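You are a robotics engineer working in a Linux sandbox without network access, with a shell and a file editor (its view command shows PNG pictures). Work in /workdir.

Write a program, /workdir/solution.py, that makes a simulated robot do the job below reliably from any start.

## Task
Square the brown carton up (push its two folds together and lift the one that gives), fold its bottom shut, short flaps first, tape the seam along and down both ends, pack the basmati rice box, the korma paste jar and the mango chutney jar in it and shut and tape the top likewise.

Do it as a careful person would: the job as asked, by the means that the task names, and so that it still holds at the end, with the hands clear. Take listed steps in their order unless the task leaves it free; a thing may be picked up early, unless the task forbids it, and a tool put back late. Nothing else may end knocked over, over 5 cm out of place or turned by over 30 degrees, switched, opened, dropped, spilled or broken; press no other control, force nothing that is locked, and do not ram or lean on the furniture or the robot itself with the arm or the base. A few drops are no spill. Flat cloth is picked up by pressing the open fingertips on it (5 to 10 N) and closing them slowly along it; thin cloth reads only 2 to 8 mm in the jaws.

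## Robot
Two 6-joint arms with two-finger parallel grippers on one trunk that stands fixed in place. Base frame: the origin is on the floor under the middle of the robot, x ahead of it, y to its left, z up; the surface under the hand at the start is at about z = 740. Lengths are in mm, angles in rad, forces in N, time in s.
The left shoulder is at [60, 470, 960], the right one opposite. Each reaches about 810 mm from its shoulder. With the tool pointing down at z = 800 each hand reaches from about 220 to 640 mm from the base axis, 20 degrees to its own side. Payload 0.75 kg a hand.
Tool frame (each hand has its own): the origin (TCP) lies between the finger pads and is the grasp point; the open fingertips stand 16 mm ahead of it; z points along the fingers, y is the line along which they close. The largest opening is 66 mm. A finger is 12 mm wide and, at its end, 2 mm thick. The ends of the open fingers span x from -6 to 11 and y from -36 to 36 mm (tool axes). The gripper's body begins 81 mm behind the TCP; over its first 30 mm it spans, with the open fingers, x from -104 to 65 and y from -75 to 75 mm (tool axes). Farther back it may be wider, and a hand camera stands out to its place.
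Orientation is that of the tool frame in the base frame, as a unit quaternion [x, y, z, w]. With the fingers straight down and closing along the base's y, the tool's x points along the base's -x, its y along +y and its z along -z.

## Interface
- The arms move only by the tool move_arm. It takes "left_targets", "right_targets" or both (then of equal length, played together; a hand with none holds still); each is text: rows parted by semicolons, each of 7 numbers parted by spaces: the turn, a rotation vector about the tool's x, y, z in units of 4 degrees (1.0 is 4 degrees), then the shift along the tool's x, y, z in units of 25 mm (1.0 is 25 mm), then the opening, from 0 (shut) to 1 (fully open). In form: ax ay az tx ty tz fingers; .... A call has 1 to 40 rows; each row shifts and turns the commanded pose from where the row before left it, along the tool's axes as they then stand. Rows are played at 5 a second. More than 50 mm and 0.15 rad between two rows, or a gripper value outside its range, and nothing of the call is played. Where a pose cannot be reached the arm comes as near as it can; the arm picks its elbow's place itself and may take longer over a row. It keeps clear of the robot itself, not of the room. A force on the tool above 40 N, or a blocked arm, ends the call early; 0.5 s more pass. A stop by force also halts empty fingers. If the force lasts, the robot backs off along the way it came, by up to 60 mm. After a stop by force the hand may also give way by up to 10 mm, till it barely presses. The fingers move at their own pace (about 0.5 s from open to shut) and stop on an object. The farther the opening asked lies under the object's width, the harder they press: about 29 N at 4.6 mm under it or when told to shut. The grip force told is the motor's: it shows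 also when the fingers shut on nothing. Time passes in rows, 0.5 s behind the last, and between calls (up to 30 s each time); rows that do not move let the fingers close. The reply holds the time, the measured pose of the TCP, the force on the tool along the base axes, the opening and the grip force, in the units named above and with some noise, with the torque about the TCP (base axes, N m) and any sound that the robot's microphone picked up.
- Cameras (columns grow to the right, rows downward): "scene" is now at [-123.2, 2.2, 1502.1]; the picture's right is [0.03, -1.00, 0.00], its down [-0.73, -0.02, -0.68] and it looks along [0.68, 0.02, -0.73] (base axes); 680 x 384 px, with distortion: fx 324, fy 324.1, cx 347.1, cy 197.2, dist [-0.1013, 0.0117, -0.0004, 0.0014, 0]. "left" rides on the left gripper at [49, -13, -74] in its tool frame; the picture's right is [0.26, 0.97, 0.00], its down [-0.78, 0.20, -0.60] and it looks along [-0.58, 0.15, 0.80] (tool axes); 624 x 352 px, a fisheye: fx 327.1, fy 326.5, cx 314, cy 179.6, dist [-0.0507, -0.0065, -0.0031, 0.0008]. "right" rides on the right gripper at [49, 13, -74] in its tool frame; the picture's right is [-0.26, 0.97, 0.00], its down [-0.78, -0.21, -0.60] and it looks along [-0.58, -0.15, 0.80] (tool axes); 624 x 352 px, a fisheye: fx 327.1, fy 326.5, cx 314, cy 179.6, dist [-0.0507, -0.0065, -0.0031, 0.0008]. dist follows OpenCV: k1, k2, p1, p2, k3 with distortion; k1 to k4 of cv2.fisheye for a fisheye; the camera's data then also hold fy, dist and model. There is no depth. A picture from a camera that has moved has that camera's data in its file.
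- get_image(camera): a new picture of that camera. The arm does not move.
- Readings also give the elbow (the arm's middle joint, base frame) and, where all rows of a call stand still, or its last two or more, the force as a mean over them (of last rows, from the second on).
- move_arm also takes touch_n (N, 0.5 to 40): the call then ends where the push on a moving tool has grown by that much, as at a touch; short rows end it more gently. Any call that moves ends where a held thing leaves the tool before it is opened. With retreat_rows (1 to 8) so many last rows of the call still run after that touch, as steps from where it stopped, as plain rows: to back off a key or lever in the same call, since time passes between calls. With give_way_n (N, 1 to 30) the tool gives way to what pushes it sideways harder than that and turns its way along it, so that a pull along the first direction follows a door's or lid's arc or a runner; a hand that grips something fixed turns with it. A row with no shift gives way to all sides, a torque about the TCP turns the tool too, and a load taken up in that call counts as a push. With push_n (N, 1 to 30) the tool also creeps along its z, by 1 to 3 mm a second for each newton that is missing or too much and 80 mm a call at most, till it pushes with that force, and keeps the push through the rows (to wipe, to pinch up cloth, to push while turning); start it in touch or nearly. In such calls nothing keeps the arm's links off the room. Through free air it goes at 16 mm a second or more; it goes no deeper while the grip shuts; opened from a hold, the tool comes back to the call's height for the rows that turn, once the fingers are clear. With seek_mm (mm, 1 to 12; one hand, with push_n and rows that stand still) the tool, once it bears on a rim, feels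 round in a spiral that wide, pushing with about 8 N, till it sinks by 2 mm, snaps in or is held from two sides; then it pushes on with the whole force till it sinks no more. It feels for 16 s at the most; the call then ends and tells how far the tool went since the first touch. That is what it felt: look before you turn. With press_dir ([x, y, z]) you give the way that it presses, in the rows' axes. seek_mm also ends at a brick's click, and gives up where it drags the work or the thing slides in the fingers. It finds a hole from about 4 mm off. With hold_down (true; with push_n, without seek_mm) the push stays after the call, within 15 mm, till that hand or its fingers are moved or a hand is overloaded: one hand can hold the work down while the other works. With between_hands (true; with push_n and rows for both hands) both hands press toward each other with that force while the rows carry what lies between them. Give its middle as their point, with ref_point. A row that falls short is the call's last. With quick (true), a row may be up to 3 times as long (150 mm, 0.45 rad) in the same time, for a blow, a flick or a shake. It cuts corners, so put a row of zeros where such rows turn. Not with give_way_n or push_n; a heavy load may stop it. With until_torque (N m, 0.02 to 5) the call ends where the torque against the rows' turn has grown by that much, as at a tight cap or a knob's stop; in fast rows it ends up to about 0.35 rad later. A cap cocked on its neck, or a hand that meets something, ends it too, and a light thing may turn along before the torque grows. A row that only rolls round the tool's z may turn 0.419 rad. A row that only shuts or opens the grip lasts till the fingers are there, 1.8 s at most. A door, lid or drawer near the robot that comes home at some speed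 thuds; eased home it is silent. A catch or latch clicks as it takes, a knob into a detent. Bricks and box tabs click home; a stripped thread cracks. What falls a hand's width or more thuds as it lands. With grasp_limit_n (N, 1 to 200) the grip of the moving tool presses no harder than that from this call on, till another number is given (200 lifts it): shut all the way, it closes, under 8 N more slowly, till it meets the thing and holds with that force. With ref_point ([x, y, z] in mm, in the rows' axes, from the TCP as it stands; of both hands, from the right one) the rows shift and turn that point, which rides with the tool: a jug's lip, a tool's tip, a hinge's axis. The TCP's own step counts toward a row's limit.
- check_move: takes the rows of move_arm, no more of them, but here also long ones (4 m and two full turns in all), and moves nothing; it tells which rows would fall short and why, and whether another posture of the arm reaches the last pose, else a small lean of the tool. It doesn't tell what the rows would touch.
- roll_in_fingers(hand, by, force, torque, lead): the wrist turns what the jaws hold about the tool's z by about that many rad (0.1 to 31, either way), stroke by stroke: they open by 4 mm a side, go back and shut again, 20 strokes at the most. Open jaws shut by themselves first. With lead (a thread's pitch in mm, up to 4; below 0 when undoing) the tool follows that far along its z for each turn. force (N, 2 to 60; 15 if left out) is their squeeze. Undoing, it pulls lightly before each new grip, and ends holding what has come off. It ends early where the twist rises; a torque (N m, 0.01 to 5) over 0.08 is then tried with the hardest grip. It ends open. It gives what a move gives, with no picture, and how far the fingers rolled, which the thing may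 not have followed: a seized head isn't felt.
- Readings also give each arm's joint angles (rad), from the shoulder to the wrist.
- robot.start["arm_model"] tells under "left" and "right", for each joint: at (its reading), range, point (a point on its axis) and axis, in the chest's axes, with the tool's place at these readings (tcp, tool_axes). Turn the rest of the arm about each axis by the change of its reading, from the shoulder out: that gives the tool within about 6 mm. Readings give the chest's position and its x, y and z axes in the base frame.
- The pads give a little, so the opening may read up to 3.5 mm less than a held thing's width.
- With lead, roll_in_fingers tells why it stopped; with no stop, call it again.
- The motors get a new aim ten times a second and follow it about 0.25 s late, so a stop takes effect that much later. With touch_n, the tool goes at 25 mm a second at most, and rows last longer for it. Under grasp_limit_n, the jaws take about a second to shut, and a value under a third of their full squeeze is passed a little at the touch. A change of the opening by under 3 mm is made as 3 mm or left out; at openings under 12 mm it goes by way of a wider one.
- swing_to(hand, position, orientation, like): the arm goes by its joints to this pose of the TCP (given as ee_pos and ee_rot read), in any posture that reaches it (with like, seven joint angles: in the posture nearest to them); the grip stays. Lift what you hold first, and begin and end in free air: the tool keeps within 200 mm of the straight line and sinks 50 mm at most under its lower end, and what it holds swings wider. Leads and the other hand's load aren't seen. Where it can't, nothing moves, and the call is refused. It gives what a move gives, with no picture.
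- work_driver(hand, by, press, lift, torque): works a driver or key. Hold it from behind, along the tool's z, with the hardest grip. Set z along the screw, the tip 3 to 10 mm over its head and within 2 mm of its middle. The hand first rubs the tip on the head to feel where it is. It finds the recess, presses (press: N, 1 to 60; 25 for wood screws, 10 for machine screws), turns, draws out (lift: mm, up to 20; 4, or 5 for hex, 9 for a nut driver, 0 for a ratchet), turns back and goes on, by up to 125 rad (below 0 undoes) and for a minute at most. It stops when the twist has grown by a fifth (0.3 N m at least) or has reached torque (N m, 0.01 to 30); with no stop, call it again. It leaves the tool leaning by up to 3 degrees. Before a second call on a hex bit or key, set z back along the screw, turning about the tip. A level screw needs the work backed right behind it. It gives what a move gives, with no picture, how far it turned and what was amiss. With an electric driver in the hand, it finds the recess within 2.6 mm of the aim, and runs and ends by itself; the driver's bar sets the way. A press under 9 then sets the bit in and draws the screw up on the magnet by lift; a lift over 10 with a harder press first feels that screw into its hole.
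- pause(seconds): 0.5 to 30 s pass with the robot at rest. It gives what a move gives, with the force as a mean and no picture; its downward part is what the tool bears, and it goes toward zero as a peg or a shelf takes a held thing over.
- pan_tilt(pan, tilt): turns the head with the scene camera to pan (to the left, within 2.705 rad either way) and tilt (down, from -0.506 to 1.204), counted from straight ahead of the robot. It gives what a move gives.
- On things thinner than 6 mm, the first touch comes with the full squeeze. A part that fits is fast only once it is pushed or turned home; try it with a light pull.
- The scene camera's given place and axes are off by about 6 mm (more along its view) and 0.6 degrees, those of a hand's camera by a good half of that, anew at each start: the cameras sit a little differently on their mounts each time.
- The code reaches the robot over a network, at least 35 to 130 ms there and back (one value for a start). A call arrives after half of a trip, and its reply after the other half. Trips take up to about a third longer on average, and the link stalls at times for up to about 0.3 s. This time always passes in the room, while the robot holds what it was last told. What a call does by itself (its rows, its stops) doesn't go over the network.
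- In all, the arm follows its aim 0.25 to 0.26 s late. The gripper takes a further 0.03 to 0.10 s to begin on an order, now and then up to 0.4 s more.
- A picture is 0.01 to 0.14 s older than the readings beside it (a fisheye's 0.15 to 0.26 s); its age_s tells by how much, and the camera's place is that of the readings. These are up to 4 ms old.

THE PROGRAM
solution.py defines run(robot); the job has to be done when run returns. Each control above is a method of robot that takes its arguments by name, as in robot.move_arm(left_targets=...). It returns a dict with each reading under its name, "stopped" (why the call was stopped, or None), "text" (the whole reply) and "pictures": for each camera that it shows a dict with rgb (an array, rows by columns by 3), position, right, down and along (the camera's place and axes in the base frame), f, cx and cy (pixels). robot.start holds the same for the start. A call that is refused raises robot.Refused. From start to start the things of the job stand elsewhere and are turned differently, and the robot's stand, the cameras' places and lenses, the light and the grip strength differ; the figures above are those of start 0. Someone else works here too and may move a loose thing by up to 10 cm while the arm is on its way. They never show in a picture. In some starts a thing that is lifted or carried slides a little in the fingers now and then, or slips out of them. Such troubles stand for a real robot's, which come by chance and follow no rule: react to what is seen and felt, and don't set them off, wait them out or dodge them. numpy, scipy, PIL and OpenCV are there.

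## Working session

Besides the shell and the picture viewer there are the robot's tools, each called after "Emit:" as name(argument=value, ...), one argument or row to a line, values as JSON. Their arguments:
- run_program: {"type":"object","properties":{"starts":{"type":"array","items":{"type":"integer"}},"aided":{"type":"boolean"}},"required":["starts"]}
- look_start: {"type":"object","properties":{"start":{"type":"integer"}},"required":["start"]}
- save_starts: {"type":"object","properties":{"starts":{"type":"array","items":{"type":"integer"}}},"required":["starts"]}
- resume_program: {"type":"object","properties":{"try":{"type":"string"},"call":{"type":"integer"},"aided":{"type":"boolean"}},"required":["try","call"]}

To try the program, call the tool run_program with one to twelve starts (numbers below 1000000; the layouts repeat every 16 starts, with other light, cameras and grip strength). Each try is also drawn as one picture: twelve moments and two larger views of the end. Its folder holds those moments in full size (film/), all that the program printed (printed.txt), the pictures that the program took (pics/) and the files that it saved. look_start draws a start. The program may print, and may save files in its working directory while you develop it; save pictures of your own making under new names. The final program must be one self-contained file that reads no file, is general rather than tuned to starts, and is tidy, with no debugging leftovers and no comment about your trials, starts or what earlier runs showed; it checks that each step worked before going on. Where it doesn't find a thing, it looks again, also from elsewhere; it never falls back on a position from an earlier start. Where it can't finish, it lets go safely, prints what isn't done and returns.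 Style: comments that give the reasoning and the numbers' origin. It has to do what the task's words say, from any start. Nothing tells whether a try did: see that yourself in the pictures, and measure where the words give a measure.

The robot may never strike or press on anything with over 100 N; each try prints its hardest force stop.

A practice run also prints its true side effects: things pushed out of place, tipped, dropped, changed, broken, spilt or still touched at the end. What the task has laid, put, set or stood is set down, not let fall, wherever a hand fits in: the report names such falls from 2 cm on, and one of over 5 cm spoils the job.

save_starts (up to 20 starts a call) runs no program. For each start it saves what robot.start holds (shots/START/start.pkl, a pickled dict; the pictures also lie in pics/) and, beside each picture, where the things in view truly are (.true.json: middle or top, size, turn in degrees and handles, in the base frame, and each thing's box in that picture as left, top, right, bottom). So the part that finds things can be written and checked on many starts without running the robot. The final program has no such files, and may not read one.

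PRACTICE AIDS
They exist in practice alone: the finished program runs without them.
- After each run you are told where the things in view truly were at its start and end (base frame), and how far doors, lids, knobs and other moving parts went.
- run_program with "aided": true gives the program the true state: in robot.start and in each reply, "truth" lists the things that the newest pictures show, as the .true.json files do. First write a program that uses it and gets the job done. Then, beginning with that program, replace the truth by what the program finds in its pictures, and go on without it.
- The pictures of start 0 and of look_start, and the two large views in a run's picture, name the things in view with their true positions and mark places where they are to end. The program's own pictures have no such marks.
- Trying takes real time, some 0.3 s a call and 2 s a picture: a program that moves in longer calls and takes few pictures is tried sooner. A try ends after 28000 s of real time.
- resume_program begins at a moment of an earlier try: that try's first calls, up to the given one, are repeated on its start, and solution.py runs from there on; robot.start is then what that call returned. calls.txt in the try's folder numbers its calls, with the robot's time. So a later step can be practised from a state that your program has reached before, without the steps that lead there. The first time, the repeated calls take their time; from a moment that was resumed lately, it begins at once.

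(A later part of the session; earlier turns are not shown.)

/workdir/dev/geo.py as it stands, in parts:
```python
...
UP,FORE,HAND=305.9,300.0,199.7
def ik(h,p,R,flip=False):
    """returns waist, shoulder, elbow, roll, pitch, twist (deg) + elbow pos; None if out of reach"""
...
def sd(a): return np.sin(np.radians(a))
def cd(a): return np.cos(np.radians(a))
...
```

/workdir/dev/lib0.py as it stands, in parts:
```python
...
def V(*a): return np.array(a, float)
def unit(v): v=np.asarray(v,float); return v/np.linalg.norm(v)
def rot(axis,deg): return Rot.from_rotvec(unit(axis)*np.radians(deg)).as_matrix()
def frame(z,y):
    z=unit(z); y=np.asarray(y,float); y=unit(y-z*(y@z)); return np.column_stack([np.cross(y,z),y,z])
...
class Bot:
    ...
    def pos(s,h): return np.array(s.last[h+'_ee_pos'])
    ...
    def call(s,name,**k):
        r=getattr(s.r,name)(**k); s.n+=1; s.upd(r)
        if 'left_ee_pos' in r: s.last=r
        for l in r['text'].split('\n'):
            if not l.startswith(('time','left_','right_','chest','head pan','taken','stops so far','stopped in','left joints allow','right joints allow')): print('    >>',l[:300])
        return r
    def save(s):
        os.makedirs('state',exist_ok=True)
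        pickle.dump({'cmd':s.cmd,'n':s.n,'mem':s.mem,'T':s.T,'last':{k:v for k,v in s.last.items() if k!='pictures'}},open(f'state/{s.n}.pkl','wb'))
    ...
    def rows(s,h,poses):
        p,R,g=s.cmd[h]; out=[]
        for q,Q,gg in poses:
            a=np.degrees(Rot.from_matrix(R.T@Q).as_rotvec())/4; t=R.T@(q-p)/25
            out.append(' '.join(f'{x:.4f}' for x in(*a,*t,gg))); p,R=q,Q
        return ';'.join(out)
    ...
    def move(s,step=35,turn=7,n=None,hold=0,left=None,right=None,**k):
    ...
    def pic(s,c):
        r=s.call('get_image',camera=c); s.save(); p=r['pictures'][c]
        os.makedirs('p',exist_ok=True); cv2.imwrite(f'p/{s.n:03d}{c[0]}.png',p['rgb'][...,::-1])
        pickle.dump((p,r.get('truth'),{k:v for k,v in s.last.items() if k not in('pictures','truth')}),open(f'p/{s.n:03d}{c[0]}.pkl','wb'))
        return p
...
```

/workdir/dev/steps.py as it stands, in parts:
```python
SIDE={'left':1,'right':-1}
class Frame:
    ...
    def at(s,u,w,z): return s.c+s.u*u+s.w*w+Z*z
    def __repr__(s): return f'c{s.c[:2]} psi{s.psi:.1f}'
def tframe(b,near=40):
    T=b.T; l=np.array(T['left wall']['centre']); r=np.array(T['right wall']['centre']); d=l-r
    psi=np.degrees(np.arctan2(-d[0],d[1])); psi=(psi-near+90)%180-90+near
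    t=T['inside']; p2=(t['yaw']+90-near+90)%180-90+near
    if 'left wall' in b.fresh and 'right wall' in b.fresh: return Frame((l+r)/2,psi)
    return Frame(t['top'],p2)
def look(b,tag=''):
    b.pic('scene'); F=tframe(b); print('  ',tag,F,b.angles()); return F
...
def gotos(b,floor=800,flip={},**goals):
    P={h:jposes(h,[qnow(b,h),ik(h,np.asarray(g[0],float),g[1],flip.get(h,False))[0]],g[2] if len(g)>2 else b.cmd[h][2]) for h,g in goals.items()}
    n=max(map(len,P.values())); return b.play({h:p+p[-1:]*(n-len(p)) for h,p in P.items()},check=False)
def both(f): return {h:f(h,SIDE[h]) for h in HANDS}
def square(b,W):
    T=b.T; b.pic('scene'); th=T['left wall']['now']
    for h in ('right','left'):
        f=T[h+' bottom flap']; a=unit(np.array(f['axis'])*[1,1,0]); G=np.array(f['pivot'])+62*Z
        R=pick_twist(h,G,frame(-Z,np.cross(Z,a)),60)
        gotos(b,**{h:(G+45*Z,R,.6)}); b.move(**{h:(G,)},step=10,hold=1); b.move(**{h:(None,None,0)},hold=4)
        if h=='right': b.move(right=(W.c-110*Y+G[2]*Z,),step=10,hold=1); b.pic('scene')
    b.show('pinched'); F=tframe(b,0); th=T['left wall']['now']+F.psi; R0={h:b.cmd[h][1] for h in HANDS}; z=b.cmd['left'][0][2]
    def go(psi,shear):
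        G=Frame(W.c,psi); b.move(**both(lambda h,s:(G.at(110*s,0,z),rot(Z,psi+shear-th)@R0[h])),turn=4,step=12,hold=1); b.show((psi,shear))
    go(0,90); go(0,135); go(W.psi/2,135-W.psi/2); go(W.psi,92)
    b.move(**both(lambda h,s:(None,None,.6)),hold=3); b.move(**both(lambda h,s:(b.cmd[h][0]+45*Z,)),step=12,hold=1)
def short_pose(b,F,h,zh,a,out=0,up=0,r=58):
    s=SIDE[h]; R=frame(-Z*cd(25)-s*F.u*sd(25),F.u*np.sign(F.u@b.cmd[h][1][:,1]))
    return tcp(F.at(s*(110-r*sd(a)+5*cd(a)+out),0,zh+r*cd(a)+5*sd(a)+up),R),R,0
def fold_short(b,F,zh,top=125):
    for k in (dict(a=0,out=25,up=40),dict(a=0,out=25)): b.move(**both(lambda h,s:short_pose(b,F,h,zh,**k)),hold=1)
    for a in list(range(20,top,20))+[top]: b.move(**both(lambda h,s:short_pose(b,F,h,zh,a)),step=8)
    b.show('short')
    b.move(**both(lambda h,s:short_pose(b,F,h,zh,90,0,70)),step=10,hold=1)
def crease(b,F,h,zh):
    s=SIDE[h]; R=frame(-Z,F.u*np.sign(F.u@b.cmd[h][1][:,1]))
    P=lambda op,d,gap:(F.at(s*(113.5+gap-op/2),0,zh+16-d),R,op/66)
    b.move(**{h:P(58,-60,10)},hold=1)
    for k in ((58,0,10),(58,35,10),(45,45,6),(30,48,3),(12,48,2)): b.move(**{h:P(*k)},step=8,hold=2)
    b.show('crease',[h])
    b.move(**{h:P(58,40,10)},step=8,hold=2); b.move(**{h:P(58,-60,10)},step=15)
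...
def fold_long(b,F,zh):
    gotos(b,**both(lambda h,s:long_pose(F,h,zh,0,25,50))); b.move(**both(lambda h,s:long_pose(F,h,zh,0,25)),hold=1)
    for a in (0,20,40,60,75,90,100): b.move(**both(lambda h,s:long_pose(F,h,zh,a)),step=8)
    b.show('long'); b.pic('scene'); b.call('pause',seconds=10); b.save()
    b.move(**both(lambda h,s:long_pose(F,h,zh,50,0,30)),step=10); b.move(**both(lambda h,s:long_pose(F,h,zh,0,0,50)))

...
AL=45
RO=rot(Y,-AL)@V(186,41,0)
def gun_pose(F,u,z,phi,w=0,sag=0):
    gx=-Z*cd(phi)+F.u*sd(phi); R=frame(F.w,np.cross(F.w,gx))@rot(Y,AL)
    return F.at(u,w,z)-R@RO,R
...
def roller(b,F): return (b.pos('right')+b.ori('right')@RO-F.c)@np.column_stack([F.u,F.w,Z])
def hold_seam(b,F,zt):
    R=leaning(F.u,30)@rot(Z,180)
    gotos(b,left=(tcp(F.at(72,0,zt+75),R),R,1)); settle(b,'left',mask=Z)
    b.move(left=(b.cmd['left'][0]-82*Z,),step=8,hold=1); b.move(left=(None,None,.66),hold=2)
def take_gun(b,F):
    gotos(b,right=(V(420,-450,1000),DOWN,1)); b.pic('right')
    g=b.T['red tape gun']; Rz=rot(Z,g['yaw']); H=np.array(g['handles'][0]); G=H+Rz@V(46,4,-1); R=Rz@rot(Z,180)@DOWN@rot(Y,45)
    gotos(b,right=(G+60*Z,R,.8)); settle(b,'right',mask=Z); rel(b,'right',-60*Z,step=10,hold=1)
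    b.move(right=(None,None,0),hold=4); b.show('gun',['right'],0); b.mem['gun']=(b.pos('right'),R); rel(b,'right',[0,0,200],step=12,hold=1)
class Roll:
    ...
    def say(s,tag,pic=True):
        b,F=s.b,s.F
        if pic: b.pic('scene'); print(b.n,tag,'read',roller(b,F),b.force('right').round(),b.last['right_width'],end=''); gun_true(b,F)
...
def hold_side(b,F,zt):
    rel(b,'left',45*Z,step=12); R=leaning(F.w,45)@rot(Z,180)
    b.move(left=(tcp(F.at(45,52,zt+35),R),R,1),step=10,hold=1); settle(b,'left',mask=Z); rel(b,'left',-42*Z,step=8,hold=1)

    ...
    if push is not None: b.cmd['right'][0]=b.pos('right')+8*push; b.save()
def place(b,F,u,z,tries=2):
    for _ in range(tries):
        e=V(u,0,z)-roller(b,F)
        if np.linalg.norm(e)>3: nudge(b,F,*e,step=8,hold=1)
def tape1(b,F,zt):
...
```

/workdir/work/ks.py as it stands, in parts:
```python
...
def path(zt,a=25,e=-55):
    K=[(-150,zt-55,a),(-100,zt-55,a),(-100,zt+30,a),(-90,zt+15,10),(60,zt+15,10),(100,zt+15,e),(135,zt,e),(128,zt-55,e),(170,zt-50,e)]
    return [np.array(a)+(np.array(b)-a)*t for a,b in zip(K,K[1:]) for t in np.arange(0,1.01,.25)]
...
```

View /workdir/work/m.png

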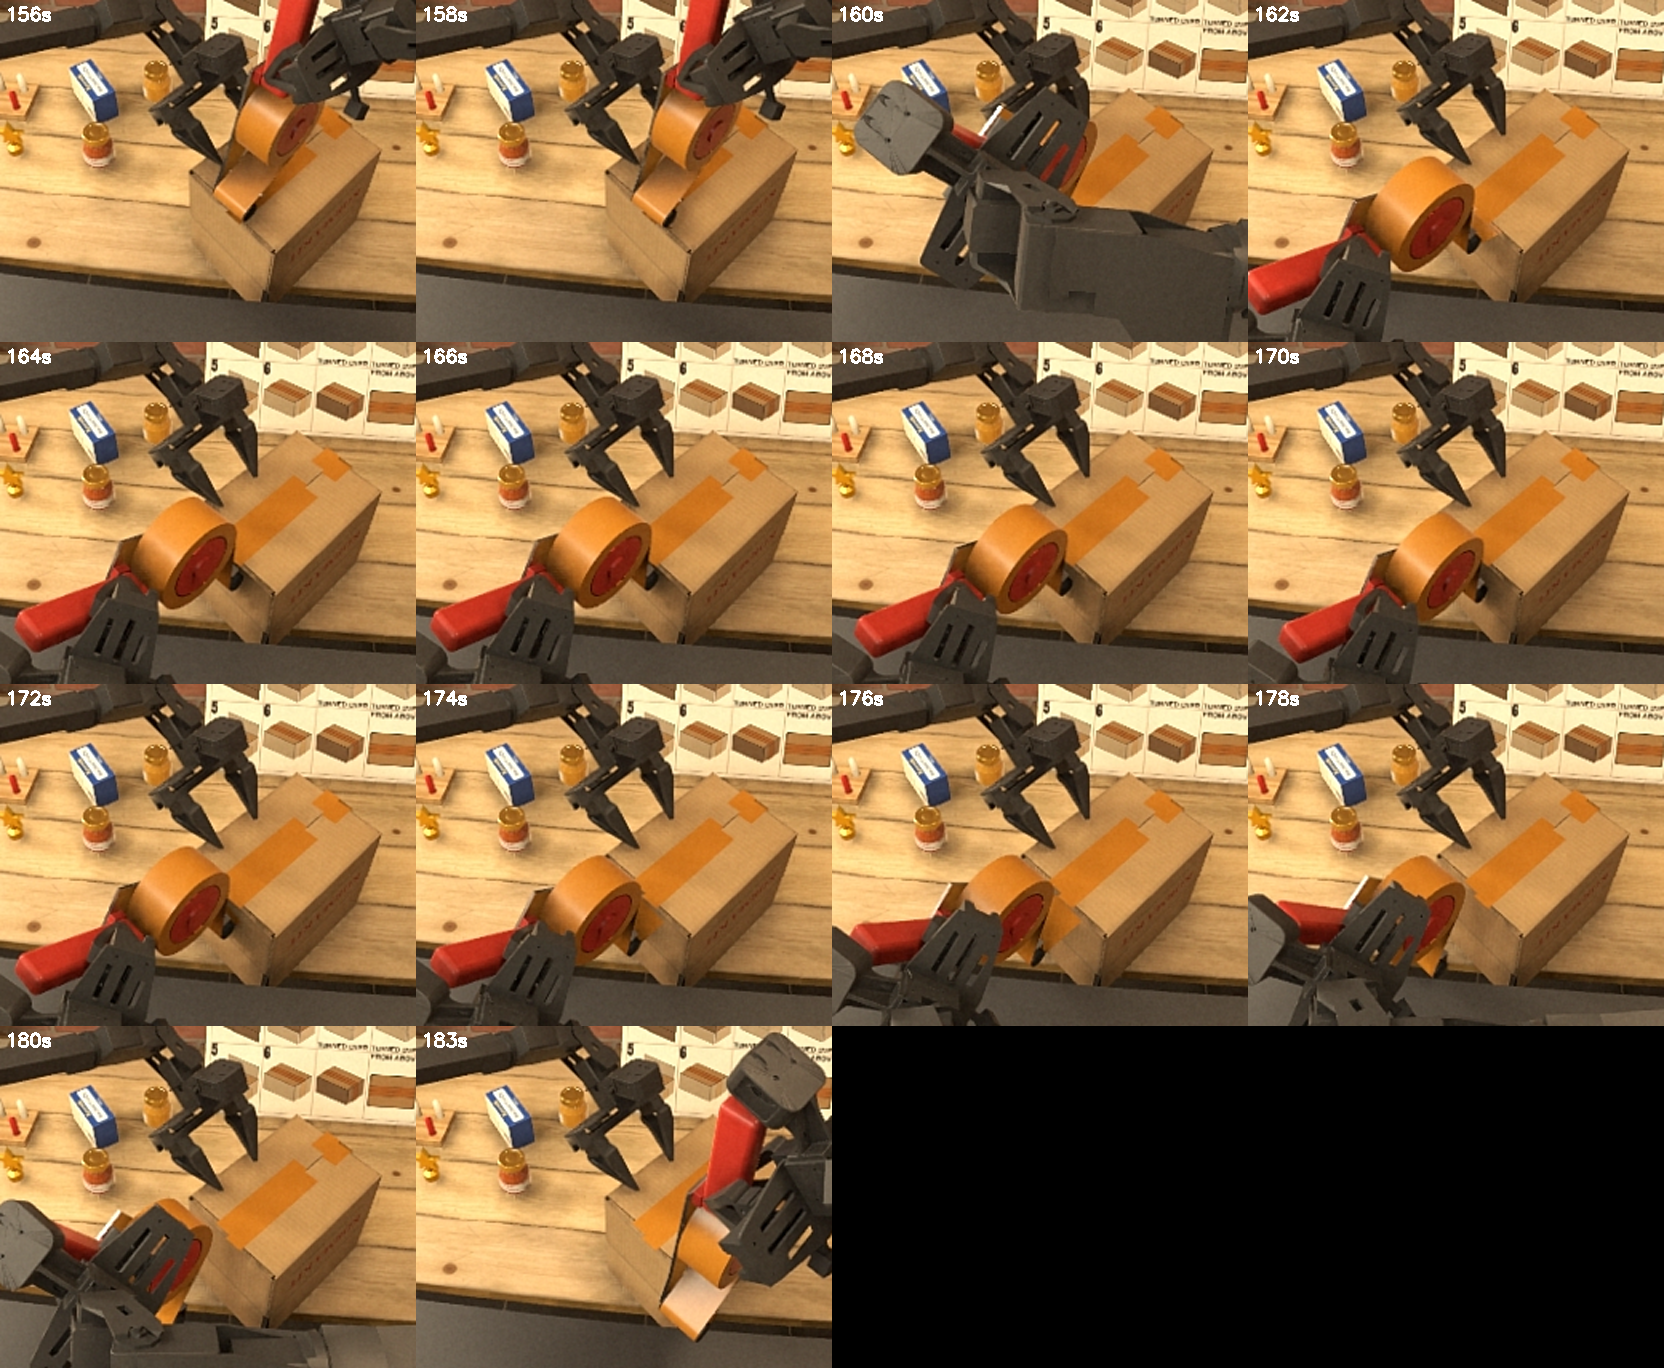

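```bash
cd /workdir; ls runs/055_start10/p/ | grep -v s.p; ls runs/0[2-4]*/p/*r.png | wc -l; ls work; python3 - <<'E'
import cv2,glob
f=sorted(glob.glob('runs/055_start10/p/*r.png'))[0]
a=cv2.imread(f); cv2.imwrite('work/m.png',cv2.resize(a,None,fx=2,fy=2,interpolation=cv2.INTER_CUBIC))
E
```

```text
121r.pkl
121r.png
178l.pkl
178l.png
9
crop.py
ks.py
lay.py
m.png
m2.png
m3.png
mont.py
t.py
u.py
```

View /workdir/work/m.png

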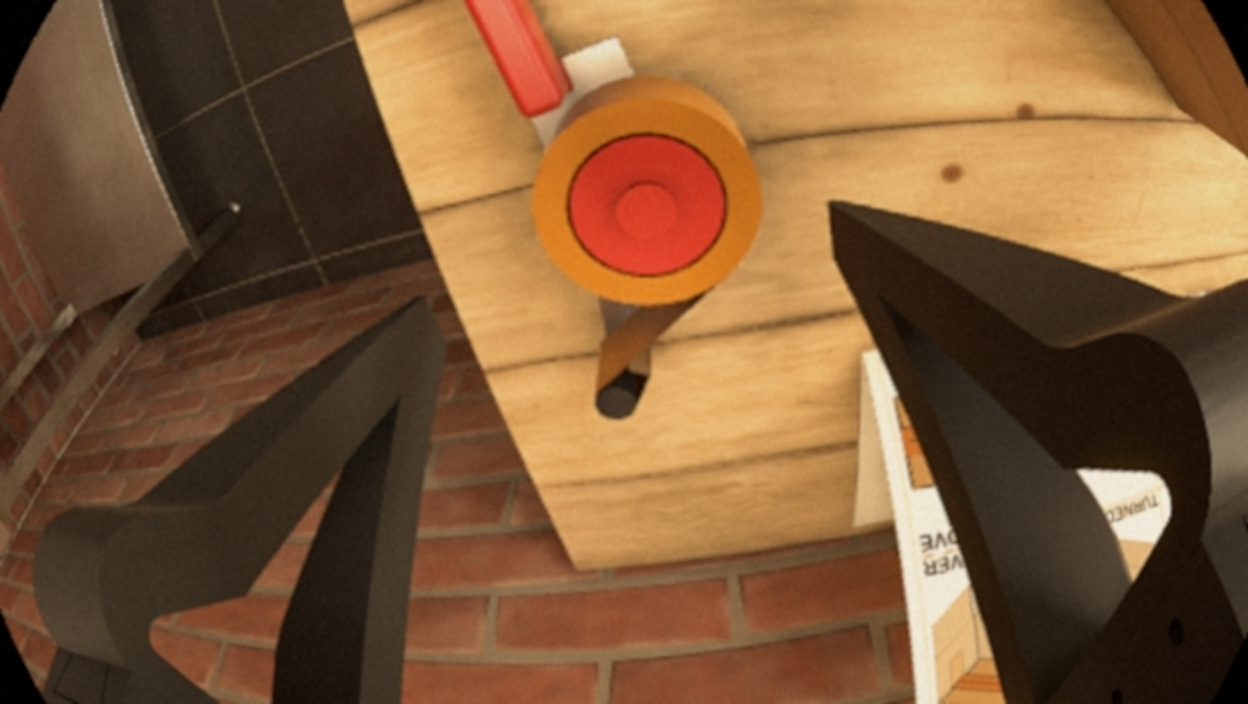

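```bash
cd /workdir; cat > dev/e.py <<'E'
def nudge(b,F,du=0,dw=0,dz=0,dphi=0,push=None,step=5,hold=0,yaw=0,N=5,turn=3):
    p,R,_=b.cmd['right']; Q=rot(Z,yaw)@rot(F.w,dphi)@R; q=p+R@RO+F.u*du+Z*dz+F.w*dw-Q@RO
    k=dict(push_n=N,press_dir=[float(x) for x in (rot(F.w,dphi/2)@R).T@unit(push)]) if push is not None else {}
    b.move(right=(q,Q),step=step,turn=turn,hold=hold,**k)
    if push is not None: b.cmd['right'][0]=b.pos('right')+8*unit(push); b.save()
def run(robot):
    b=Bot(robot); zt=919; F=look(b); F=Frame(F.c+8*F.w*-1,F.psi); say=Roll(b,F).say
    r=roller(b,F); nudge(b,F,du=45-r[0],dw=-.7*r[1],push=-Z,step=6); say(45)
    for k in range(4):
        r=roller(b,F); nudge(b,F,du=5,dphi=-15,push=-Z,step=6,turn=2); say(('t',k))
    nudge(b,F,yaw=5,push=-Z); say('yaw')
    r=roller(b,F); nudge(b,F,du=85-r[0],push=-Z,step=5); say(85)
    for k in range(7):
        a=min(70,20+15*k); nudge(b,F,du=12*cd(a),dz=-12*sd(a),push=-Z*cd(a)-F.u*sd(a),step=2); say(('c',k))
    nudge(b,F,du=25,hold=1); say('off')
    for k in range(4):
        b.move(right=(b.cmd['right'][0]+16*Z,rot(F.w,8)@b.cmd['right'][1]),turn=3,hold=1); say('away')
E
./mk dev/e.py 055 151
cat > work/cm.py <<'E'
import cv2,numpy as np,glob,sys,os
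# cm.py x0 y0 x1 y1 scale cols [names...]: cropped sheet of the newest run's scene pictures
x0,y0,x1,y1=map(int,sys.argv[1:5]); sc=float(sys.argv[5]); n=int(sys.argv[6])
d=max(glob.glob('/workdir/runs/*/'),key=os.path.getmtime)
fs=sorted(glob.glob(d+'p/*s.png'))
if len(sys.argv)>7: fs=[f for f in fs if str(int(os.path.basename(f)[:-5])) in sys.argv[7:]]
ims=[cv2.resize(cv2.imread(f)[y0:y1,x0:x1],None,fx=sc,fy=sc,interpolation=cv2.INTER_CUBIC) for f in fs]
for i,f in zip(ims,fs): cv2.putText(i,os.path.basename(f)[:-4],(5,20),0,.6,(255,255,255),2)
while len(ims)%n: ims.append(ims[0]*0)
cv2.imwrite('/workdir/work/m.png',np.vstack([np.hstack(ims[i:i+n]) for i in range(0,len(ims),n)]))
E
```

```text
(no output)
```

Emit:
resume_program(
  try="055_start10",
  call=151,
  aided=true,
)

```text
start 10: the program ran to its end; ended at 274 s after 39 calls; force stops 0; side effects: kit gun is still touched; picture: runs/057_start10/film.png
truly, at the start (base frame, mm): brown carton middle [445.0, -55.0, 742.0], turned -90.0 degrees; basmati rice box middle [572.0, 280.0, 773.0], turned 40.0 degrees; brown carton inside top [400.0, -55.0, 818.0], turned -90.0 degrees; korma paste jar middle [610.0, 165.0, 773.0], turned 123.0 degrees; mango chutney jar middle [447.0, 241.0, 773.0], turned -113.0 degrees; brown carton left bottom flap middle [360.0, -20.0, 748.0], turned to 0.0 degrees (shut 90.0, open 0.0); brown carton front bottom flap middle [356.0, -55.0, 742.0], turned to 0.0 degrees (shut 90.0, open 0.0); lid middle [447.0, 241.0, 802.0], turned -113.0 degrees; brown carton left wall middle [445.0, -20.0, 748.0], turned to 2.0 degrees (shut 90.0, open 0.0); brown carton back bottom flap middle [356.0, -205.0, 751.0], turned to 0.0 degrees (shut 90.0,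 open 0.0); brown carton back wall middle [445.0, -205.0, 751.0], turned to 178.0 degrees (shut 90.0, open 0.0); brown carton left top flap middle [530.0, -20.0, 748.0], turned to 0.0 degrees (shut 90.0, open 0.0); brown carton front top flap middle [534.0, -55.0, 742.0], turned to 0.0 degrees (shut 90.0, open 0.0); gold star middle [445.0, 395.0, 777.0], turned -90.0 degrees; brown carton back top flap middle [534.0, -205.0, 751.0], turned to 0.0 degrees (shut 90.0, open 0.0); wooden bead middle [380.0, 456.0, 752.0], turned 90.0 degrees
truly, at the end (base frame, mm): brown carton middle [276.0, -118.0, 869.0], turned -41.0 degrees; basmati rice box middle [572.0, 280.0, 773.0], turned 40.0 degrees; brown carton inside top [325.0, -60.0, 914.0], turned -41.0 degrees; korma paste jar middle [610.0, 165.0, 773.0], turned 123.0 degrees; mango chutney jar middle [447.0, 241.0, 773.0], turned -113.0 degrees; brown carton back bottom flap middle [354.0, -34.0, 921.0], turned to 90.4 degrees (shut 90.0, open 0.0); red tape gun middle [189.0, 81.0, 1016.0], turned -43.0 degrees; brown carton back wall middle [382.0, -7.0, 871.0], turned to 92.5 degrees (shut 90.0, open 0.0); brown carton left bottom flap middle [271.0, -14.0, 912.0], turned to 91.2 degrees (shut 90.0, open 0.0); brown carton front bottom flap middle [299.0, -88.0, 920.0], turned to 90.3 degrees (shut 90.0, open 0.0); brown carton right bottom flap middle [384.0, -109.0, 917.0], turned to 95.0 degrees (shut 90.0, open 0.0); brown carton left wall middle [245.0, 11.0, 865.0], turned to 87.5 degrees (shut 90.0, open 0.0); brown carton back top flap middle [386.0, -8.0, 783.0], turned to -0.0 degrees (shut 90.0, open 0.0); brown carton left top flap middle [248.0, 10.0, 780.0], turned to -1.2 degrees (shut 90.0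, open 0.0); brown carton front top flap middle [281.0, -119.0, 780.0], turned to 1.7 degrees (shut 90.0, open 0.0); lid middle [447.0, 241.0, 802.0], turned -113.0 degrees
truly, parts that move: brown carton left bottom flap turns from 90 (shut) to 0 (open) degrees: 0 at the start, 0 to 91.2 on the way, 91.2 at the end; brown carton front bottom flap turns from 90 (shut) to 0 (open) degrees: 0 at the start, 0 to 90.4 on the way, 90.3 at the end; brown carton left wall turns from 90 (shut) to 0 (open) degrees: 2 at the start, 2 to 87.5 on the way, 87.5 at the end; brown carton back bottom flap turns from 90 (shut) to 0 (open) degrees: 0 at the start, 0 to 90.4 on the way, 90.4 at the end; brown carton back wall turns from 90 (shut) to 0 (open) degrees: 178 at the start, 92.5 to 178 on the way, 92.5 at the end; brown carton left top flap turns from 90 (shut) to 0 (open) degrees: 0 at the start, -1.3 to 0 on the way, -1.2 at the end; brown carton front top flap turns from 90 (shut) to 0 (open) degrees: 0 at the start, 0 to 4.1 on the way, 1.7 at the end; brown carton back top flap turns from 90 (shut) to 0 (open) degrees: 0 at the start, -2.5 to 1.6 on the way, -0 at the end
```

```bash
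cd /workdir; cat $(ls -dt runs/*/ | head -1)log.txt
```

```text
    c[336.  -63.5] psi48.8 bbf=90 btf=1 fbf=90 ftf=1 lbf=91 ltf=-1 lw=88 rbf=95 rw=88
    >> heard: rip
154 45 read [ 44.3   8.7 928.3] [7. 7. 9.] 21.6      phi 7 roller u44 w16 z935 (C w11 H w8)  box [  3.2   7.2 911. ] 49.0
    >> heard: rip
156 ('t', 0) read [ 46.2  12.8 921.8] [-3. -7.  8.] 21.6      phi -8 roller u50 w15 z933 (C w11 H w8)  box [  3.2   7.2 911. ] 49.0
158 ('t', 1) read [ 48.9  11.7 916.4] [-1. -7.  8.] 21.6      phi -26 roller u55 w18 z932 (C w12 H w8)  box [  3.2   7.2 911. ] 49.0
160 ('t', 2) read [ 49.5   8.6 909.5] [-0. -8.  5.] 22.0      phi -45 roller u55 w18 z929 (C w11 H w6)  box [  2.5   7.8 911. ] 49.0
162 ('t', 3) read [ 46.3  10.2 897.8] [  2. -13.   6.] 23.0      phi -65 roller u51 w17 z928 (C w13 H w10)  box [  3.2   7.2 911. ] 49.0
164 yaw read [ 46.9  12.  894.4] [-1. 14.  7.] 23.8      phi -69 roller u50 w25 z929 (C w8 H w-3)  box [  3.2   7.2 911. ] 49.0
    >> heard: rip
166 85 read [ 78.1  12.4 884.1] [  4. -13.   5.] 25.2      phi -71 roller u75 w23 z927 (C w8 H w-2)  box [  3.2   7.2 911. ] 49.0
168 ('c', 0) read [ 85.6  13.5 874.7] [  4. -12.   7.] 26.6      phi -75 roller u78 w22 z927 (C w8 H w-1)  box [  3.2   7.2 911. ] 49.0
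170 ('c', 1) read [ 89.7  14.9 866. ] [  4. -12.   7.] 28.1      phi -78 roller u80 w22 z925 (C w9 H w1)  box [  2.7   5.  911. ] 49.0
172 ('c', 2) read [ 92.2  15.6 858.8] [ 3. -9.  9.] 29.5      phi -81 roller u80 w21 z926 (C w9 H w0)  box [  3.5   2.9 911. ] 49.0
174 ('c', 3) read [ 93.7  17.8 853.8] [ 2. -1. 12.] 30.6      phi -84 roller u81 w25 z926 (C w10 H w0)  box [  3.5   2.9 911. ] 49.0
176 ('c', 4) read [ 89.5  20.9 856. ] [-0.  3.  0.] 29.5      phi -86 roller u80 w27 z926 (C w12 H w2)  box [  2.7   5.  911. ] 49.0
178 ('c', 5) read [ 85.9  23.4 855.8] [-7. 14.  5.] 28.8      phi -88 roller u81 w31 z925 (C w10 H w-4)  box [  3.2   8.6 911. ] 49.0
180 ('c', 6) read [ 85.5  25.7 853.9] [-4.  7.  9.] 29.2      phi -89 roller u80 w32 z925 (C w11 H w-4)  box [  3.2   8.6 911. ] 49.0
182 off read [ 91.   28.8 851.9] [  3. -15.   6.] 29.2      phi -90 roller u84 w31 z926 (C w18 H w8)  box [  6.1   7.3 913. ] 49.0
184 away read [101.8  31.2 846.8] [-1. 14.  5.] 30.2      phi -87 roller u87 w35 z925 (C w20 H w9)  box [  9.    6.1 914. ] 49.0
186 away read [114.   33.1 847.7] [-1. 15.  7.] 31.0      phi -81 roller u88 w34 z924 (C w19 H w9)  box [ 10.4   6.2 914. ] 49.0
188 away read [129.2  37.6 846.9] [ 1. 11.  8.] 31.7      phi -75 roller u90 w33 z923 (C w20 H w12)  box [ 11.9   4.9 915. ] 49.0
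190 away read [124.9  38.6 853.8] [  3. -13.  -1.] 29.2      phi -74 roller u89 w28 z924 (C w20 H w14)  box [ 10.6   3.4 914. ] 49.0
```

```bash
cd /workdir; cat work/u.py; cat > work/t.py <<'E'
exec(open('/workdir/work/u.py').read())
RO[:]=rot(Y,-AL)@V(195,28,0)
S=V(60,-470,960)
for psi in (45,55,65,75,90):
  for c in ((352,-100),(352,-150),(380,-100),(380,-150),(400,-60)):
    F=Frame(c,psi); out=f'{psi} {c}'
    for u,z,phi in ((-150,867,15),(-110,934,5),(100,934,-10),(128,900,-66),(128,860,-70)):
        p,R=gun_pose(F,u,z,phi); W=p-HAND*R[:,2]; q=ik('right',p,R)
        out+=f' | L{np.linalg.norm(W-S):.0f}'+('' if q is None else f' {q[0][3]:.0f},{q[0][4]:.0f},{q[0][5]:.0f}')
    print(out,W.round())
E
python3 work/t.py
```

```text
import sys,pickle,glob
RESUME=None
exec(open('/workdir/dev/lib0.py').read()); exec(open('/workdir/dev/geo.py').read())
def load(f):
    p,t,r=pickle.load(open(f,'rb')); return Cam(p),{x['name'].replace('brown carton ',''):x for x in (t or [])},r
def ortho(c,o,ex,ey,xr,yr,s):
    xs=np.arange(xr[0],xr[1],1/s); ys=np.arange(yr[1],yr[0],-1/s)
    P=o+xs[None,:,None]*ex+ys[:,None,None]*ey; uv=c.proj(P).astype(np.float32)
    im=cv2.remap(c.rgb[...,::-1],uv[...,0],uv[...,1],cv2.INTER_CUBIC).copy()
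    return im
def grid(im,xr,yr,s,d=20):
    for x in range(int(np.ceil(xr[0]/d))*d,int(xr[1]),d):
        u=int((x-xr[0])*s); cv2.line(im,(u,0),(u,im.shape[0]),(255,255,0),1) if 0 else None; cv2.putText(im,str(x),(u-10,12),0,.4,(255,255,0),1)
        for y in range(int(np.ceil(yr[0]/d))*d,int(yr[1]),d):
            v=int((yr[1]-y)*s); cv2.circle(im,(u,v),1,(255,255,0),-1); cv2.putText(im,str(y),(2,v+4),0,.4,(255,255,0),1)
    return im
exec(open('/workdir/dev/steps.py').read())
45 (352, -100) | L448 44,51,-47 | L462 22,50,-25 | L487 -32,59,34 | L589 -73,97,23 | L590 -75,97,26 [ -55.  107. 1001.]
45 (352, -150) | L442 46,55,-54 | L448 28,53,-34 | L451 -32,56,33 | L541 -71,94,36 | L541 -73,94,39 [ -55.   57. 1001.]
45 (380, -100) | L472 43,52,-46 | L481 23,52,-27 | L494 -30,57,30 | L584 -73,94,24 | L585 -75,94,27 [ -27.  107. 1001.]
45 (380, -150) | L466 46,57,-52 | L468 29,54,-35 | L458 -29,54,28 | L536 -72,91,36 | L536 -74,91,39 [ -27.   57. 1001.]
45 (400, -60) | L498 40,51,-40 | L509 19,52,-21 | L529 -28,59,27 | L621 | L622 [  -7.  147. 1001.]
55 (352, -100) | L494 45,59,-51 | L490 30,57,-37 | L464 -25,52,22 | L526 -73,87,36 | L525 -76,88,40 [ -85.   33. 1001.]
55 (352, -150) | L486 46,63,-57 | L476 34,60,-45 | L430 -23,50,19 | L479 -73,87,43 | L478 -75,87,48 [ -85.  -17. 1001.]
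55 (380, -100) | L518 44,62,-50 | L510 30,59,-38 | L471 -21,50,17 | L519 -74,84,37 | L518 -77,85,41 [ -57.   33. 1001.]
55 (380, -150) | L510 46,66,-55 | L497 34,62,-45 | L438 -19,48,13 | L471 -75,83,44 | L470 -77,84,49 [ -57.  -17. 1001.]
55 (400, -60) | L545 41,62,-43 | L539 27,60,-32 | L506 -20,52,15 | L554 -74,83,30 | L554 -77,84,33 [ -37.   73. 1001.]
65 (352, -100) | L538 45,69,-53 | L520 34,64,-45 | L444 -14,47,5 | L459 -76,80,44 | L457 -79,81,50 [-101.  -44. 1001.]
65 (352, -150) | L529 46,72,-58 | L506 38,67,-52 | L413 -10,46,0 | L414 -76,81,49 | L411 -79,82,56 [-101.  -94. 1001.]
65 (380, -100) | L563 44,73,-50 | L541 34,67,-45 | L452 -9,46,-1 | L451 -78,77,44 | L448 -81,78,51 [ -73.  -44. 1001.]
65 (380, -150) | L554 45,76,-56 | L528 38,70,-52 | L421 -5,45,-7 | L404 -78,77,50 | L401 -81,79,57 [ -73.  -94. 1001.]
65 (400, -60) | L591 41,77,-42 | L570 32,70,-39 | L486 -9,47,-1 | L484 -79,74,40 | L481 -82,76,45 [ -53.   -4. 1001.]
75 (352, -100) | L582 45,81,-52 | L551 38,73,-51 | L429 1,45,-15 | L390 -81,74,50 | L385 -84,76,58 [-104. -124. 1001.]
75 (352, -150) | L569 46,83,-58 | L536 40,75,-57 | L400 6,46,-22 | L347 -80,76,54 | L341 -83,78,63 [-104. -174. 1001.]
75 (380, -100) | L606 | L573 37,77,-50 | L439 6,45,-22 | L380 -83,70,51 | L374 -87,73,59 [ -76. -124. 1001.]
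75 (380, -150) | L595 45,89,-53 | L558 40,79,-56 | L410 11,46,-29 | L335 -83,72,54 | L328 -86,75,64 [ -76. -174. 1001.]
75 (400, -60) | L636 | L603 35,85,-40 | L471 5,46,-21 | L411 -85,67,47 | L405 -90,70,55 [ -56.  -84. 1001.]
90 (352, -100) | L642 | L598 41,91,-53 | L418 23,50,-48 | L283 -89,66,57 | L273 -94,70,69 [ -82. -241. 1001.]
90 (352, -150) | L626 | L580 43,89,-61 | L392 28,54,-55 | L245 -85,71,58 | L232 -90,74,72 [ -82. -291. 1001.]
90 (380, -100) | L666 | L619 | L429 27,52,-53 | L271 -93,62,57 | L259 -99,67,70 [ -54. -241. 1001.]
90 (380, -150) | L651 | L603 44,97,-55 | L405 31,56,-60 | L231 -89,66,57 | L216 -95,71,73 [ -54. -291. 1001.]
90 (400, -60) | L698 | L651 | L461 25,52,-51 | L300 -97,56,56 | L288 -105,63,69 [ -34. -201. 1001.]
```

```bash
cd /workdir; python3 - <<'E'
s=open('dev/steps.py').read()
i=s.index('def nudge('); j=s.index('def place(')
s=s[:i]+'''def nudge(b,F,du=0,dw=0,dz=0,dphi=0,push=None,step=5,hold=0,yaw=0,N=4,turn=3):
    p,R,_=b.cmd['right']; Q=rot(Z,yaw)@rot(F.w,dphi)@R; q=p+R@RO+F.u*du+Z*dz+F.w*dw-Q@RO
    k=dict(push_n=N,press_dir=[float(x) for x in (rot(F.w,dphi/2)@R).T@unit(push)]) if push is not None else {}
    b.move(right=(q,Q),step=step,turn=turn,hold=hold,**k)
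    if push is not None: b.cmd['right'][0]=b.pos('right')+8*unit(push); b.save()
'''+s[j:]
s+='''
def replace(b,W,zh):
    """pinch both long flaps and put the carton at W"""
    F=look(b,'replace'); z=zh+58
    def pose(F,h,s,up,g):
        R=frame(-Z*cd(20)-s*F.u*sd(20),F.w*np.sign(F.w@b.cmd[h][1][:,1]))
        return F.at(s*85,s*76.5,z+up),R,g
    gotos(b,**both(lambda h,s:pose(F,h,s,50,.6))); b.move(**both(lambda h,s:pose(F,h,s,0,.6)),step=10,hold=1)
    b.move(**both(lambda h,s:(None,None,0)),hold=4); G=F
    for _ in range(2):
        F=look(b,'pinched'); G=Frame(G.c+W.c-F.c,G.psi+W.psi-F.psi); b.move(**both(lambda h,s:pose(G,h,s,0,0)),step=8,turn=3,hold=1)
    b.move(**both(lambda h,s:(None,None,.6)),hold=3); b.move(**both(lambda h,s:(b.cmd[h][0]+50*Z,)),step=12,hold=1)
'''
open('dev/steps.py','w').write(s)
E
cat > dev/e.py <<'E'
def run(robot):
    b=Bot(robot); W=Frame((365,-80),60); zt=919
    b.show=lambda *a,**k:None
    square(b,W); F=look(b,'squared')
    fold_short(b,F,912); F=look(b,'short')
    for h,o in (('left','right'),('right','left')):
        b.move(**{o:(F.at(SIDE[o]*140,SIDE[o]*50,1020),)}); crease(b,F,h,912); F=look(b,'creased')
    b.move(**both(lambda h,s:(F.at(s*100,s*60,1025),))); print('creased',b.n)
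    fold_long(b,F,917); F=look(b,'long')
    hold_seam(b,F,zt); F=look(b); take_gun(b,F); print('gun',b.n)
    tape1(b,F,zt); hold_side(b,F,zt); F=look(b); print('side',b.n)
    for phi in (-60,-70):
        r=b.call('check_move',right_targets=b.rows('right',[(*gun_pose(F,128,870,phi),0)])); b.save()
E
sed -i 's/def tframe(b,near=40)/def tframe(b,near=45)/' dev/steps.py; ./mk dev/e.py 026 53
```

```text
(no output)
```

Emit:
resume_program(
  try="026_start10",
  call=53,
  aided=true,
)

```text
start 10: the program ran to its end; ended at 96 s after 16 calls; force stops 0; side effects: none; picture: runs/058_start10/film.png
truly, at the start (base frame, mm): brown carton middle [445.0, -55.0, 742.0], turned -90.0 degrees; basmati rice box middle [572.0, 280.0, 773.0], turned 40.0 degrees; brown carton inside top [400.0, -55.0, 818.0], turned -90.0 degrees; korma paste jar middle [610.0, 165.0, 773.0], turned 123.0 degrees; mango chutney jar middle [447.0, 241.0, 773.0], turned -113.0 degrees; brown carton left bottom flap middle [360.0, -20.0, 748.0], turned to 0.0 degrees (shut 90.0, open 0.0); brown carton front bottom flap middle [356.0, -55.0, 742.0], turned to 0.0 degrees (shut 90.0, open 0.0); lid middle [447.0, 241.0, 802.0], turned -113.0 degrees; brown carton left wall middle [445.0, -20.0, 748.0], turned to 2.0 degrees (shut 90.0, open 0.0); brown carton back bottom flap middle [356.0, -205.0, 751.0], turned to 0.0 degrees (shut 90.0, open 0.0); brown carton back wall middle [445.0, -205.0, 751.0], turned to 178.0 degrees (shut 90.0, open 0.0); brown carton left top flap middle [530.0, -20.0, 748.0], turned to 0.0 degrees (shut 90.0, open 0.0); brown carton front top flap middle [534.0, -55.0, 742.0], turned to 0.0 degrees (shut 90.0, open 0.0); gold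 star middle [445.0, 395.0, 777.0], turned -90.0 degrees; brown carton back top flap middle [534.0, -205.0, 751.0], turned to 0.0 degrees (shut 90.0, open 0.0); wooden bead middle [380.0, 456.0, 752.0], turned 90.0 degrees
truly, at the end (base frame, mm): brown carton middle [314.0, -141.0, 866.0], turned -27.0 degrees; basmati rice box middle [572.0, 280.0, 773.0], turned 40.0 degrees; brown carton inside top [349.0, -73.0, 911.0], turned -27.0 degrees; korma paste jar middle [610.0, 165.0, 773.0], turned 123.0 degrees; mango chutney jar middle [447.0, 241.0, 773.0], turned -113.0 degrees; brown carton right bottom flap middle [454.0, -127.0, 951.0], turned to 0.4 degrees (shut 90.0, open 0.0); brown carton left bottom flap middle [256.0, -24.0, 951.0], turned to 0.1 degrees (shut 90.0, open 0.0); brown carton front bottom flap middle [313.0, -141.0, 955.0], turned to -1.1 degrees (shut 90.0, open 0.0); brown carton back bottom flap middle [397.0, -10.0, 955.0], turned to -1.6 degrees (shut 90.0, open 0.0); brown carton right wall middle [454.0, -127.0, 866.0], turned to 84.8 degrees (shut 90.0, open 0.0); brown carton left wall middle [256.0, -24.0, 866.0], turned to 84.8 degrees (shut 90.0, open 0.0); brown carton back wall middle [396.0, -11.0, 866.0], turned to 95.2 degrees (shut 90.0, open 0.0); brown carton right top flap middle [453.0, -127.0, 782.0], turned to 0.9 degrees (shut 90.0, open 0.0); brown carton left top flap middle [255.0, -24.0, 782.0], turned to -1.4 degrees (shut 90.0, open 0.0); brown carton front top flap middle [314.0, -140.0, 778.0], turned to 1.4 degrees (shut 90.0, open 0.0); brown carton back top flap middle [396.0, -11.0, 778.0], turned to 0.3 degrees (shut 90.0, open 0.0)
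truly, parts that move: brown carton left bottom flap turns from 90 (shut) to 0 (open) degrees: 0 at the start, -5.3 to 1.2 on the way, 0.1 at the end; brown carton front bottom flap turns from 90 (shut) to 0 (open) degrees: 0 at the start, -1.1 to 0 on the way, -1.1 at the end; brown carton left wall turns from 90 (shut) to 0 (open) degrees: 2 at the start, 2 to 130.9 on the way, 84.8 at the end; brown carton back bottom flap turns from 90 (shut) to 0 (open) degrees: 0 at the start, -2.5 to 1.2 on the way, -1.6 at the end; brown carton back wall turns from 90 (shut) to 0 (open) degrees: 178 at the start, 49 to 178 on the way, 95.2 at the end; brown carton left top flap turns from 90 (shut) to 0 (open) degrees: 0 at the start, -1.5 to 0 on the way, -1.4 at the end; brown carton front top flap turns from 90 (shut) to 0 (open) degrees: 0 at the start, 0 to 2.4 on the way, 1.4 at the end; brown carton back top flap turns from 90 (shut) to 0 (open) degrees: 0 at the start, -0.7 to 0.3 on the way, 0.3 at the end
```

```bash
cd /workdir; cat $(ls -dt runs/*/ | head -1)log.txt
```

```text
   squared c[355.  -75.5] psi62.5 bbf=-2 fbf=-1 ftf=1 ltf=-1 lw=85 rtf=1 rw=85
Traceback (most recent call last):
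  File "solution.py", line 371, in run
    try: _run(robot)
         ~~~~^^^^^^^
  File "solution.py", line 358, in run
    fold_short(b,F,912); F=look(b,'short')
    ~~~~~~~~~~^^^^^^^^^
  File "solution.py", line 235, in fold_short
    for k in (dict(a=0,out=25,up=40),dict(a=0,out=25)): b.move(**both(lambda h,s:short_pose(b,F,h,zh,**k)),hold=1)
                                                        ~~~~~~^^^^^^^^^^^^^^^^^^^^^^^^^^^^^^^^^^^^^^^^^^^^^^^^^^^^
  File "solution.py", line 81, in move
    return s.play(plans,**k)
           ~~~~~~^^^^^^^^^^^
  File "solution.py", line 54, in play
    if bad and check: raise RuntimeError(f'{h} path: {bad}')
                      ^^^^^^^^^^^^^^^^^^^^^^^^^^^^^^^^^^^^^^
RuntimeError: right path: row 2 too far [ 472.7 -139.1 1026.8]
```

```bash
cd /workdir; sed -i 's/s=SIDE\[h\]; R=frame(-Z\*cd(25)-s\*F.u\*sd(25),F.u\*np.sign/s=SIDE[h]; L=25 if s>0 else 10; R=frame(-Z*cd(L)-s*F.u*sd(L),F.u*np.sign/' dev/steps.py; sed -i 's/W=Frame((365,-80),60)/W=Frame((372,-100),55)/' dev/e.py; ./mk dev/e.py 026 53
```

```text
(no output)
```

Emit:
resume_program(
  try="026_start10",
  call=53,
  aided=true,
)

```text
start 10: the program ran to its end; ended at 76 s after 6 calls; force stops 0; side effects: kit carton right bottom is still touched; picture: runs/059_start10/film.png
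truly, at the start (base frame, mm): brown carton middle [445.0, -55.0, 742.0], turned -90.0 degrees; basmati rice box middle [572.0, 280.0, 773.0], turned 40.0 degrees; brown carton inside top [400.0, -55.0, 818.0], turned -90.0 degrees; korma paste jar middle [610.0, 165.0, 773.0], turned 123.0 degrees; mango chutney jar middle [447.0, 241.0, 773.0], turned -113.0 degrees; brown carton left bottom flap middle [360.0, -20.0, 748.0], turned to 0.0 degrees (shut 90.0, open 0.0); brown carton front bottom flap middle [356.0, -55.0, 742.0], turned to 0.0 degrees (shut 90.0, open 0.0); lid middle [447.0, 241.0, 802.0], turned -113.0 degrees; brown carton left wall middle [445.0, -20.0, 748.0], turned to 2.0 degrees (shut 90.0, open 0.0); brown carton back bottom flap middle [356.0, -205.0, 751.0], turned to 0.0 degrees (shut 90.0, open 0.0); brown carton back wall middle [445.0, -205.0, 751.0], turned to 178.0 degrees (shut 90.0, open 0.0); brown carton left top flap middle [530.0, -20.0, 748.0], turned to 0.0 degrees (shut 90.0, open 0.0); brown carton front top flap middle [534.0, -55.0, 742.0], turned to 0.0 degrees (shut 90.0, open 0.0); gold star middle [445.0, 395.0, 777.0], turned -90.0 degrees; brown carton back top flap middle [534.0, -205.0, 751.0], turned to 0.0 degrees (shut 90.0, open 0.0); wooden bead middle [380.0, 456.0, 752.0], turned 90.0 degrees
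truly, at the end (base frame, mm): brown carton middle [333.0, -27.0, 871.0], turned -87.0 degrees; basmati rice box middle [572.0, 280.0, 773.0], turned 40.0 degrees; brown carton inside top [405.0, -26.0, 921.0], turned -87.0 degrees; korma paste jar middle [610.0, 165.0, 773.0], turned 123.0 degrees; mango chutney jar middle [447.0, 241.0, 773.0], turned -113.0 degrees; brown carton right bottom flap middle [369.0, -205.0, 950.0], turned to 4.0 degrees (shut 90.0, open 0.0); brown carton back bottom flap middle [403.0, -162.0, 959.0], turned to -2.3 degrees (shut 90.0, open 0.0); brown carton right wall middle [374.0, -203.0, 866.0], turned to 26.6 degrees (shut 90.0, open 0.0); brown carton back wall middle [409.0, -157.0, 871.0], turned to 153.4 degrees (shut 90.0, open 0.0); brown carton front bottom flap middle [325.0, -31.0, 959.0], turned to 0.0 degrees (shut 90.0, open 0.0); brown carton left bottom flap middle [361.0, 15.0, 960.0], turned to 0.0 degrees (shut 90.0, open 0.0); brown carton right top flap middle [382.0, -198.0, 781.0], turned to 1.0 degrees (shut 90.0, open 0.0); lid middle [447.0, 241.0, 802.0], turned -113.0 degrees; brown carton back top flap middle [416.0, -153.0, 782.0], turned to 0.3 degrees (shut 90.0, open 0.0); brown carton left wall middle [368.0, 19.0, 876.0], turned to 26.6 degrees (shut 90.0, open 0.0); brown carton front top flap middle [341.0, -22.0, 782.0], turned to 1.4 degrees (shut 90.0, open 0.0)
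truly, parts that move: brown carton left bottom flap turns from 90 (shut) to 0 (open) degrees: 0 at the start, 0 to 0 on the way, 0 at the end; brown carton front bottom flap turns from 90 (shut) to 0 (open) degrees: 0 at the start, 0 to 0 on the way, 0 at the end; brown carton left wall turns from 90 (shut) to 0 (open) degrees: 2 at the start, 2 to 26.6 on the way, 26.6 at the end; brown carton back bottom flap turns from 90 (shut) to 0 (open) degrees: 0 at the start, -2.3 to 1.2 on the way, -2.3 at the end; brown carton back wall turns from 90 (shut) to 0 (open) degrees: 178 at the start, 153.4 to 178 on the way, 153.4 at the end; brown carton left top flap turns from 90 (shut) to 0 (open) degrees: 0 at the start, -1.4 to 0 on the way, -1.4 at the end; brown carton front top flap turns from 90 (shut) to 0 (open) degrees: 0 at the start, 0 to 1.4 on the way, 1.4 at the end; brown carton back top flap turns from 90 (shut) to 0 (open) degrees: 0 at the start, -0.4 to 0.3 on the way, 0.3 at the end
```

```bash
cd /workdir; cat $(ls -dt runs/*/ | head -1)log.txt
```

```text
Traceback (most recent call last):
  File "solution.py", line 371, in run
    try: _run(robot)
         ~~~~^^^^^^^
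  File "solution.py", line 357, in run
    square(b,W); F=look(b,'squared')
    ~~~~~~^^^^^
  File "solution.py", line 224, in square
    gotos(b,**{h:(G+45*Z,R,.6)}); b.move(**{h:(G,)},step=10,hold=1); b.move(**{h:(None,None,0)},hold=4)
    ~~~~~^^^^^^^^^^^^^^^^^^^^^^^
  File "solution.py", line 216, in gotos
    P={h:jposes(h,[qnow(b,h),ik(h,np.asarray(g[0],float),g[1],flip.get(h,False))[0]],g[2] if len(g)>2 else b.cmd[h][2]) for h,g in goals.items()}
                             ~~~~~~~~~~~~~~~~~~~~~~~~~~~~~~~~~~~~~~~~~~~~~~~~~~~^^^
TypeError: 'NoneType' object is not subscriptable
```

```bash
cd /workdir; python3 - <<'E'
s=open('dev/steps.py').read()
s=s.replace("b.move(right=(W.c-110*Y+G[2]*Z,),step=10,hold=1)","b.move(right=(C0-110*Y+G[2]*Z,),step=10,hold=1)")
s=s.replace("T=b.T; b.pic('scene'); th=T['left wall']['now']","T=b.T; b.pic('scene'); th=T['left wall']['now']; C0=V(352,-50,0)")
s=s.replace("G=Frame(W.c,psi); b.move","G=Frame(C0+(W.c-C0)*psi/W.psi,psi); b.move")
open('dev/steps.py','w').write(s)
E
./mk dev/e.py 026 53
```

```text
(no output)
```

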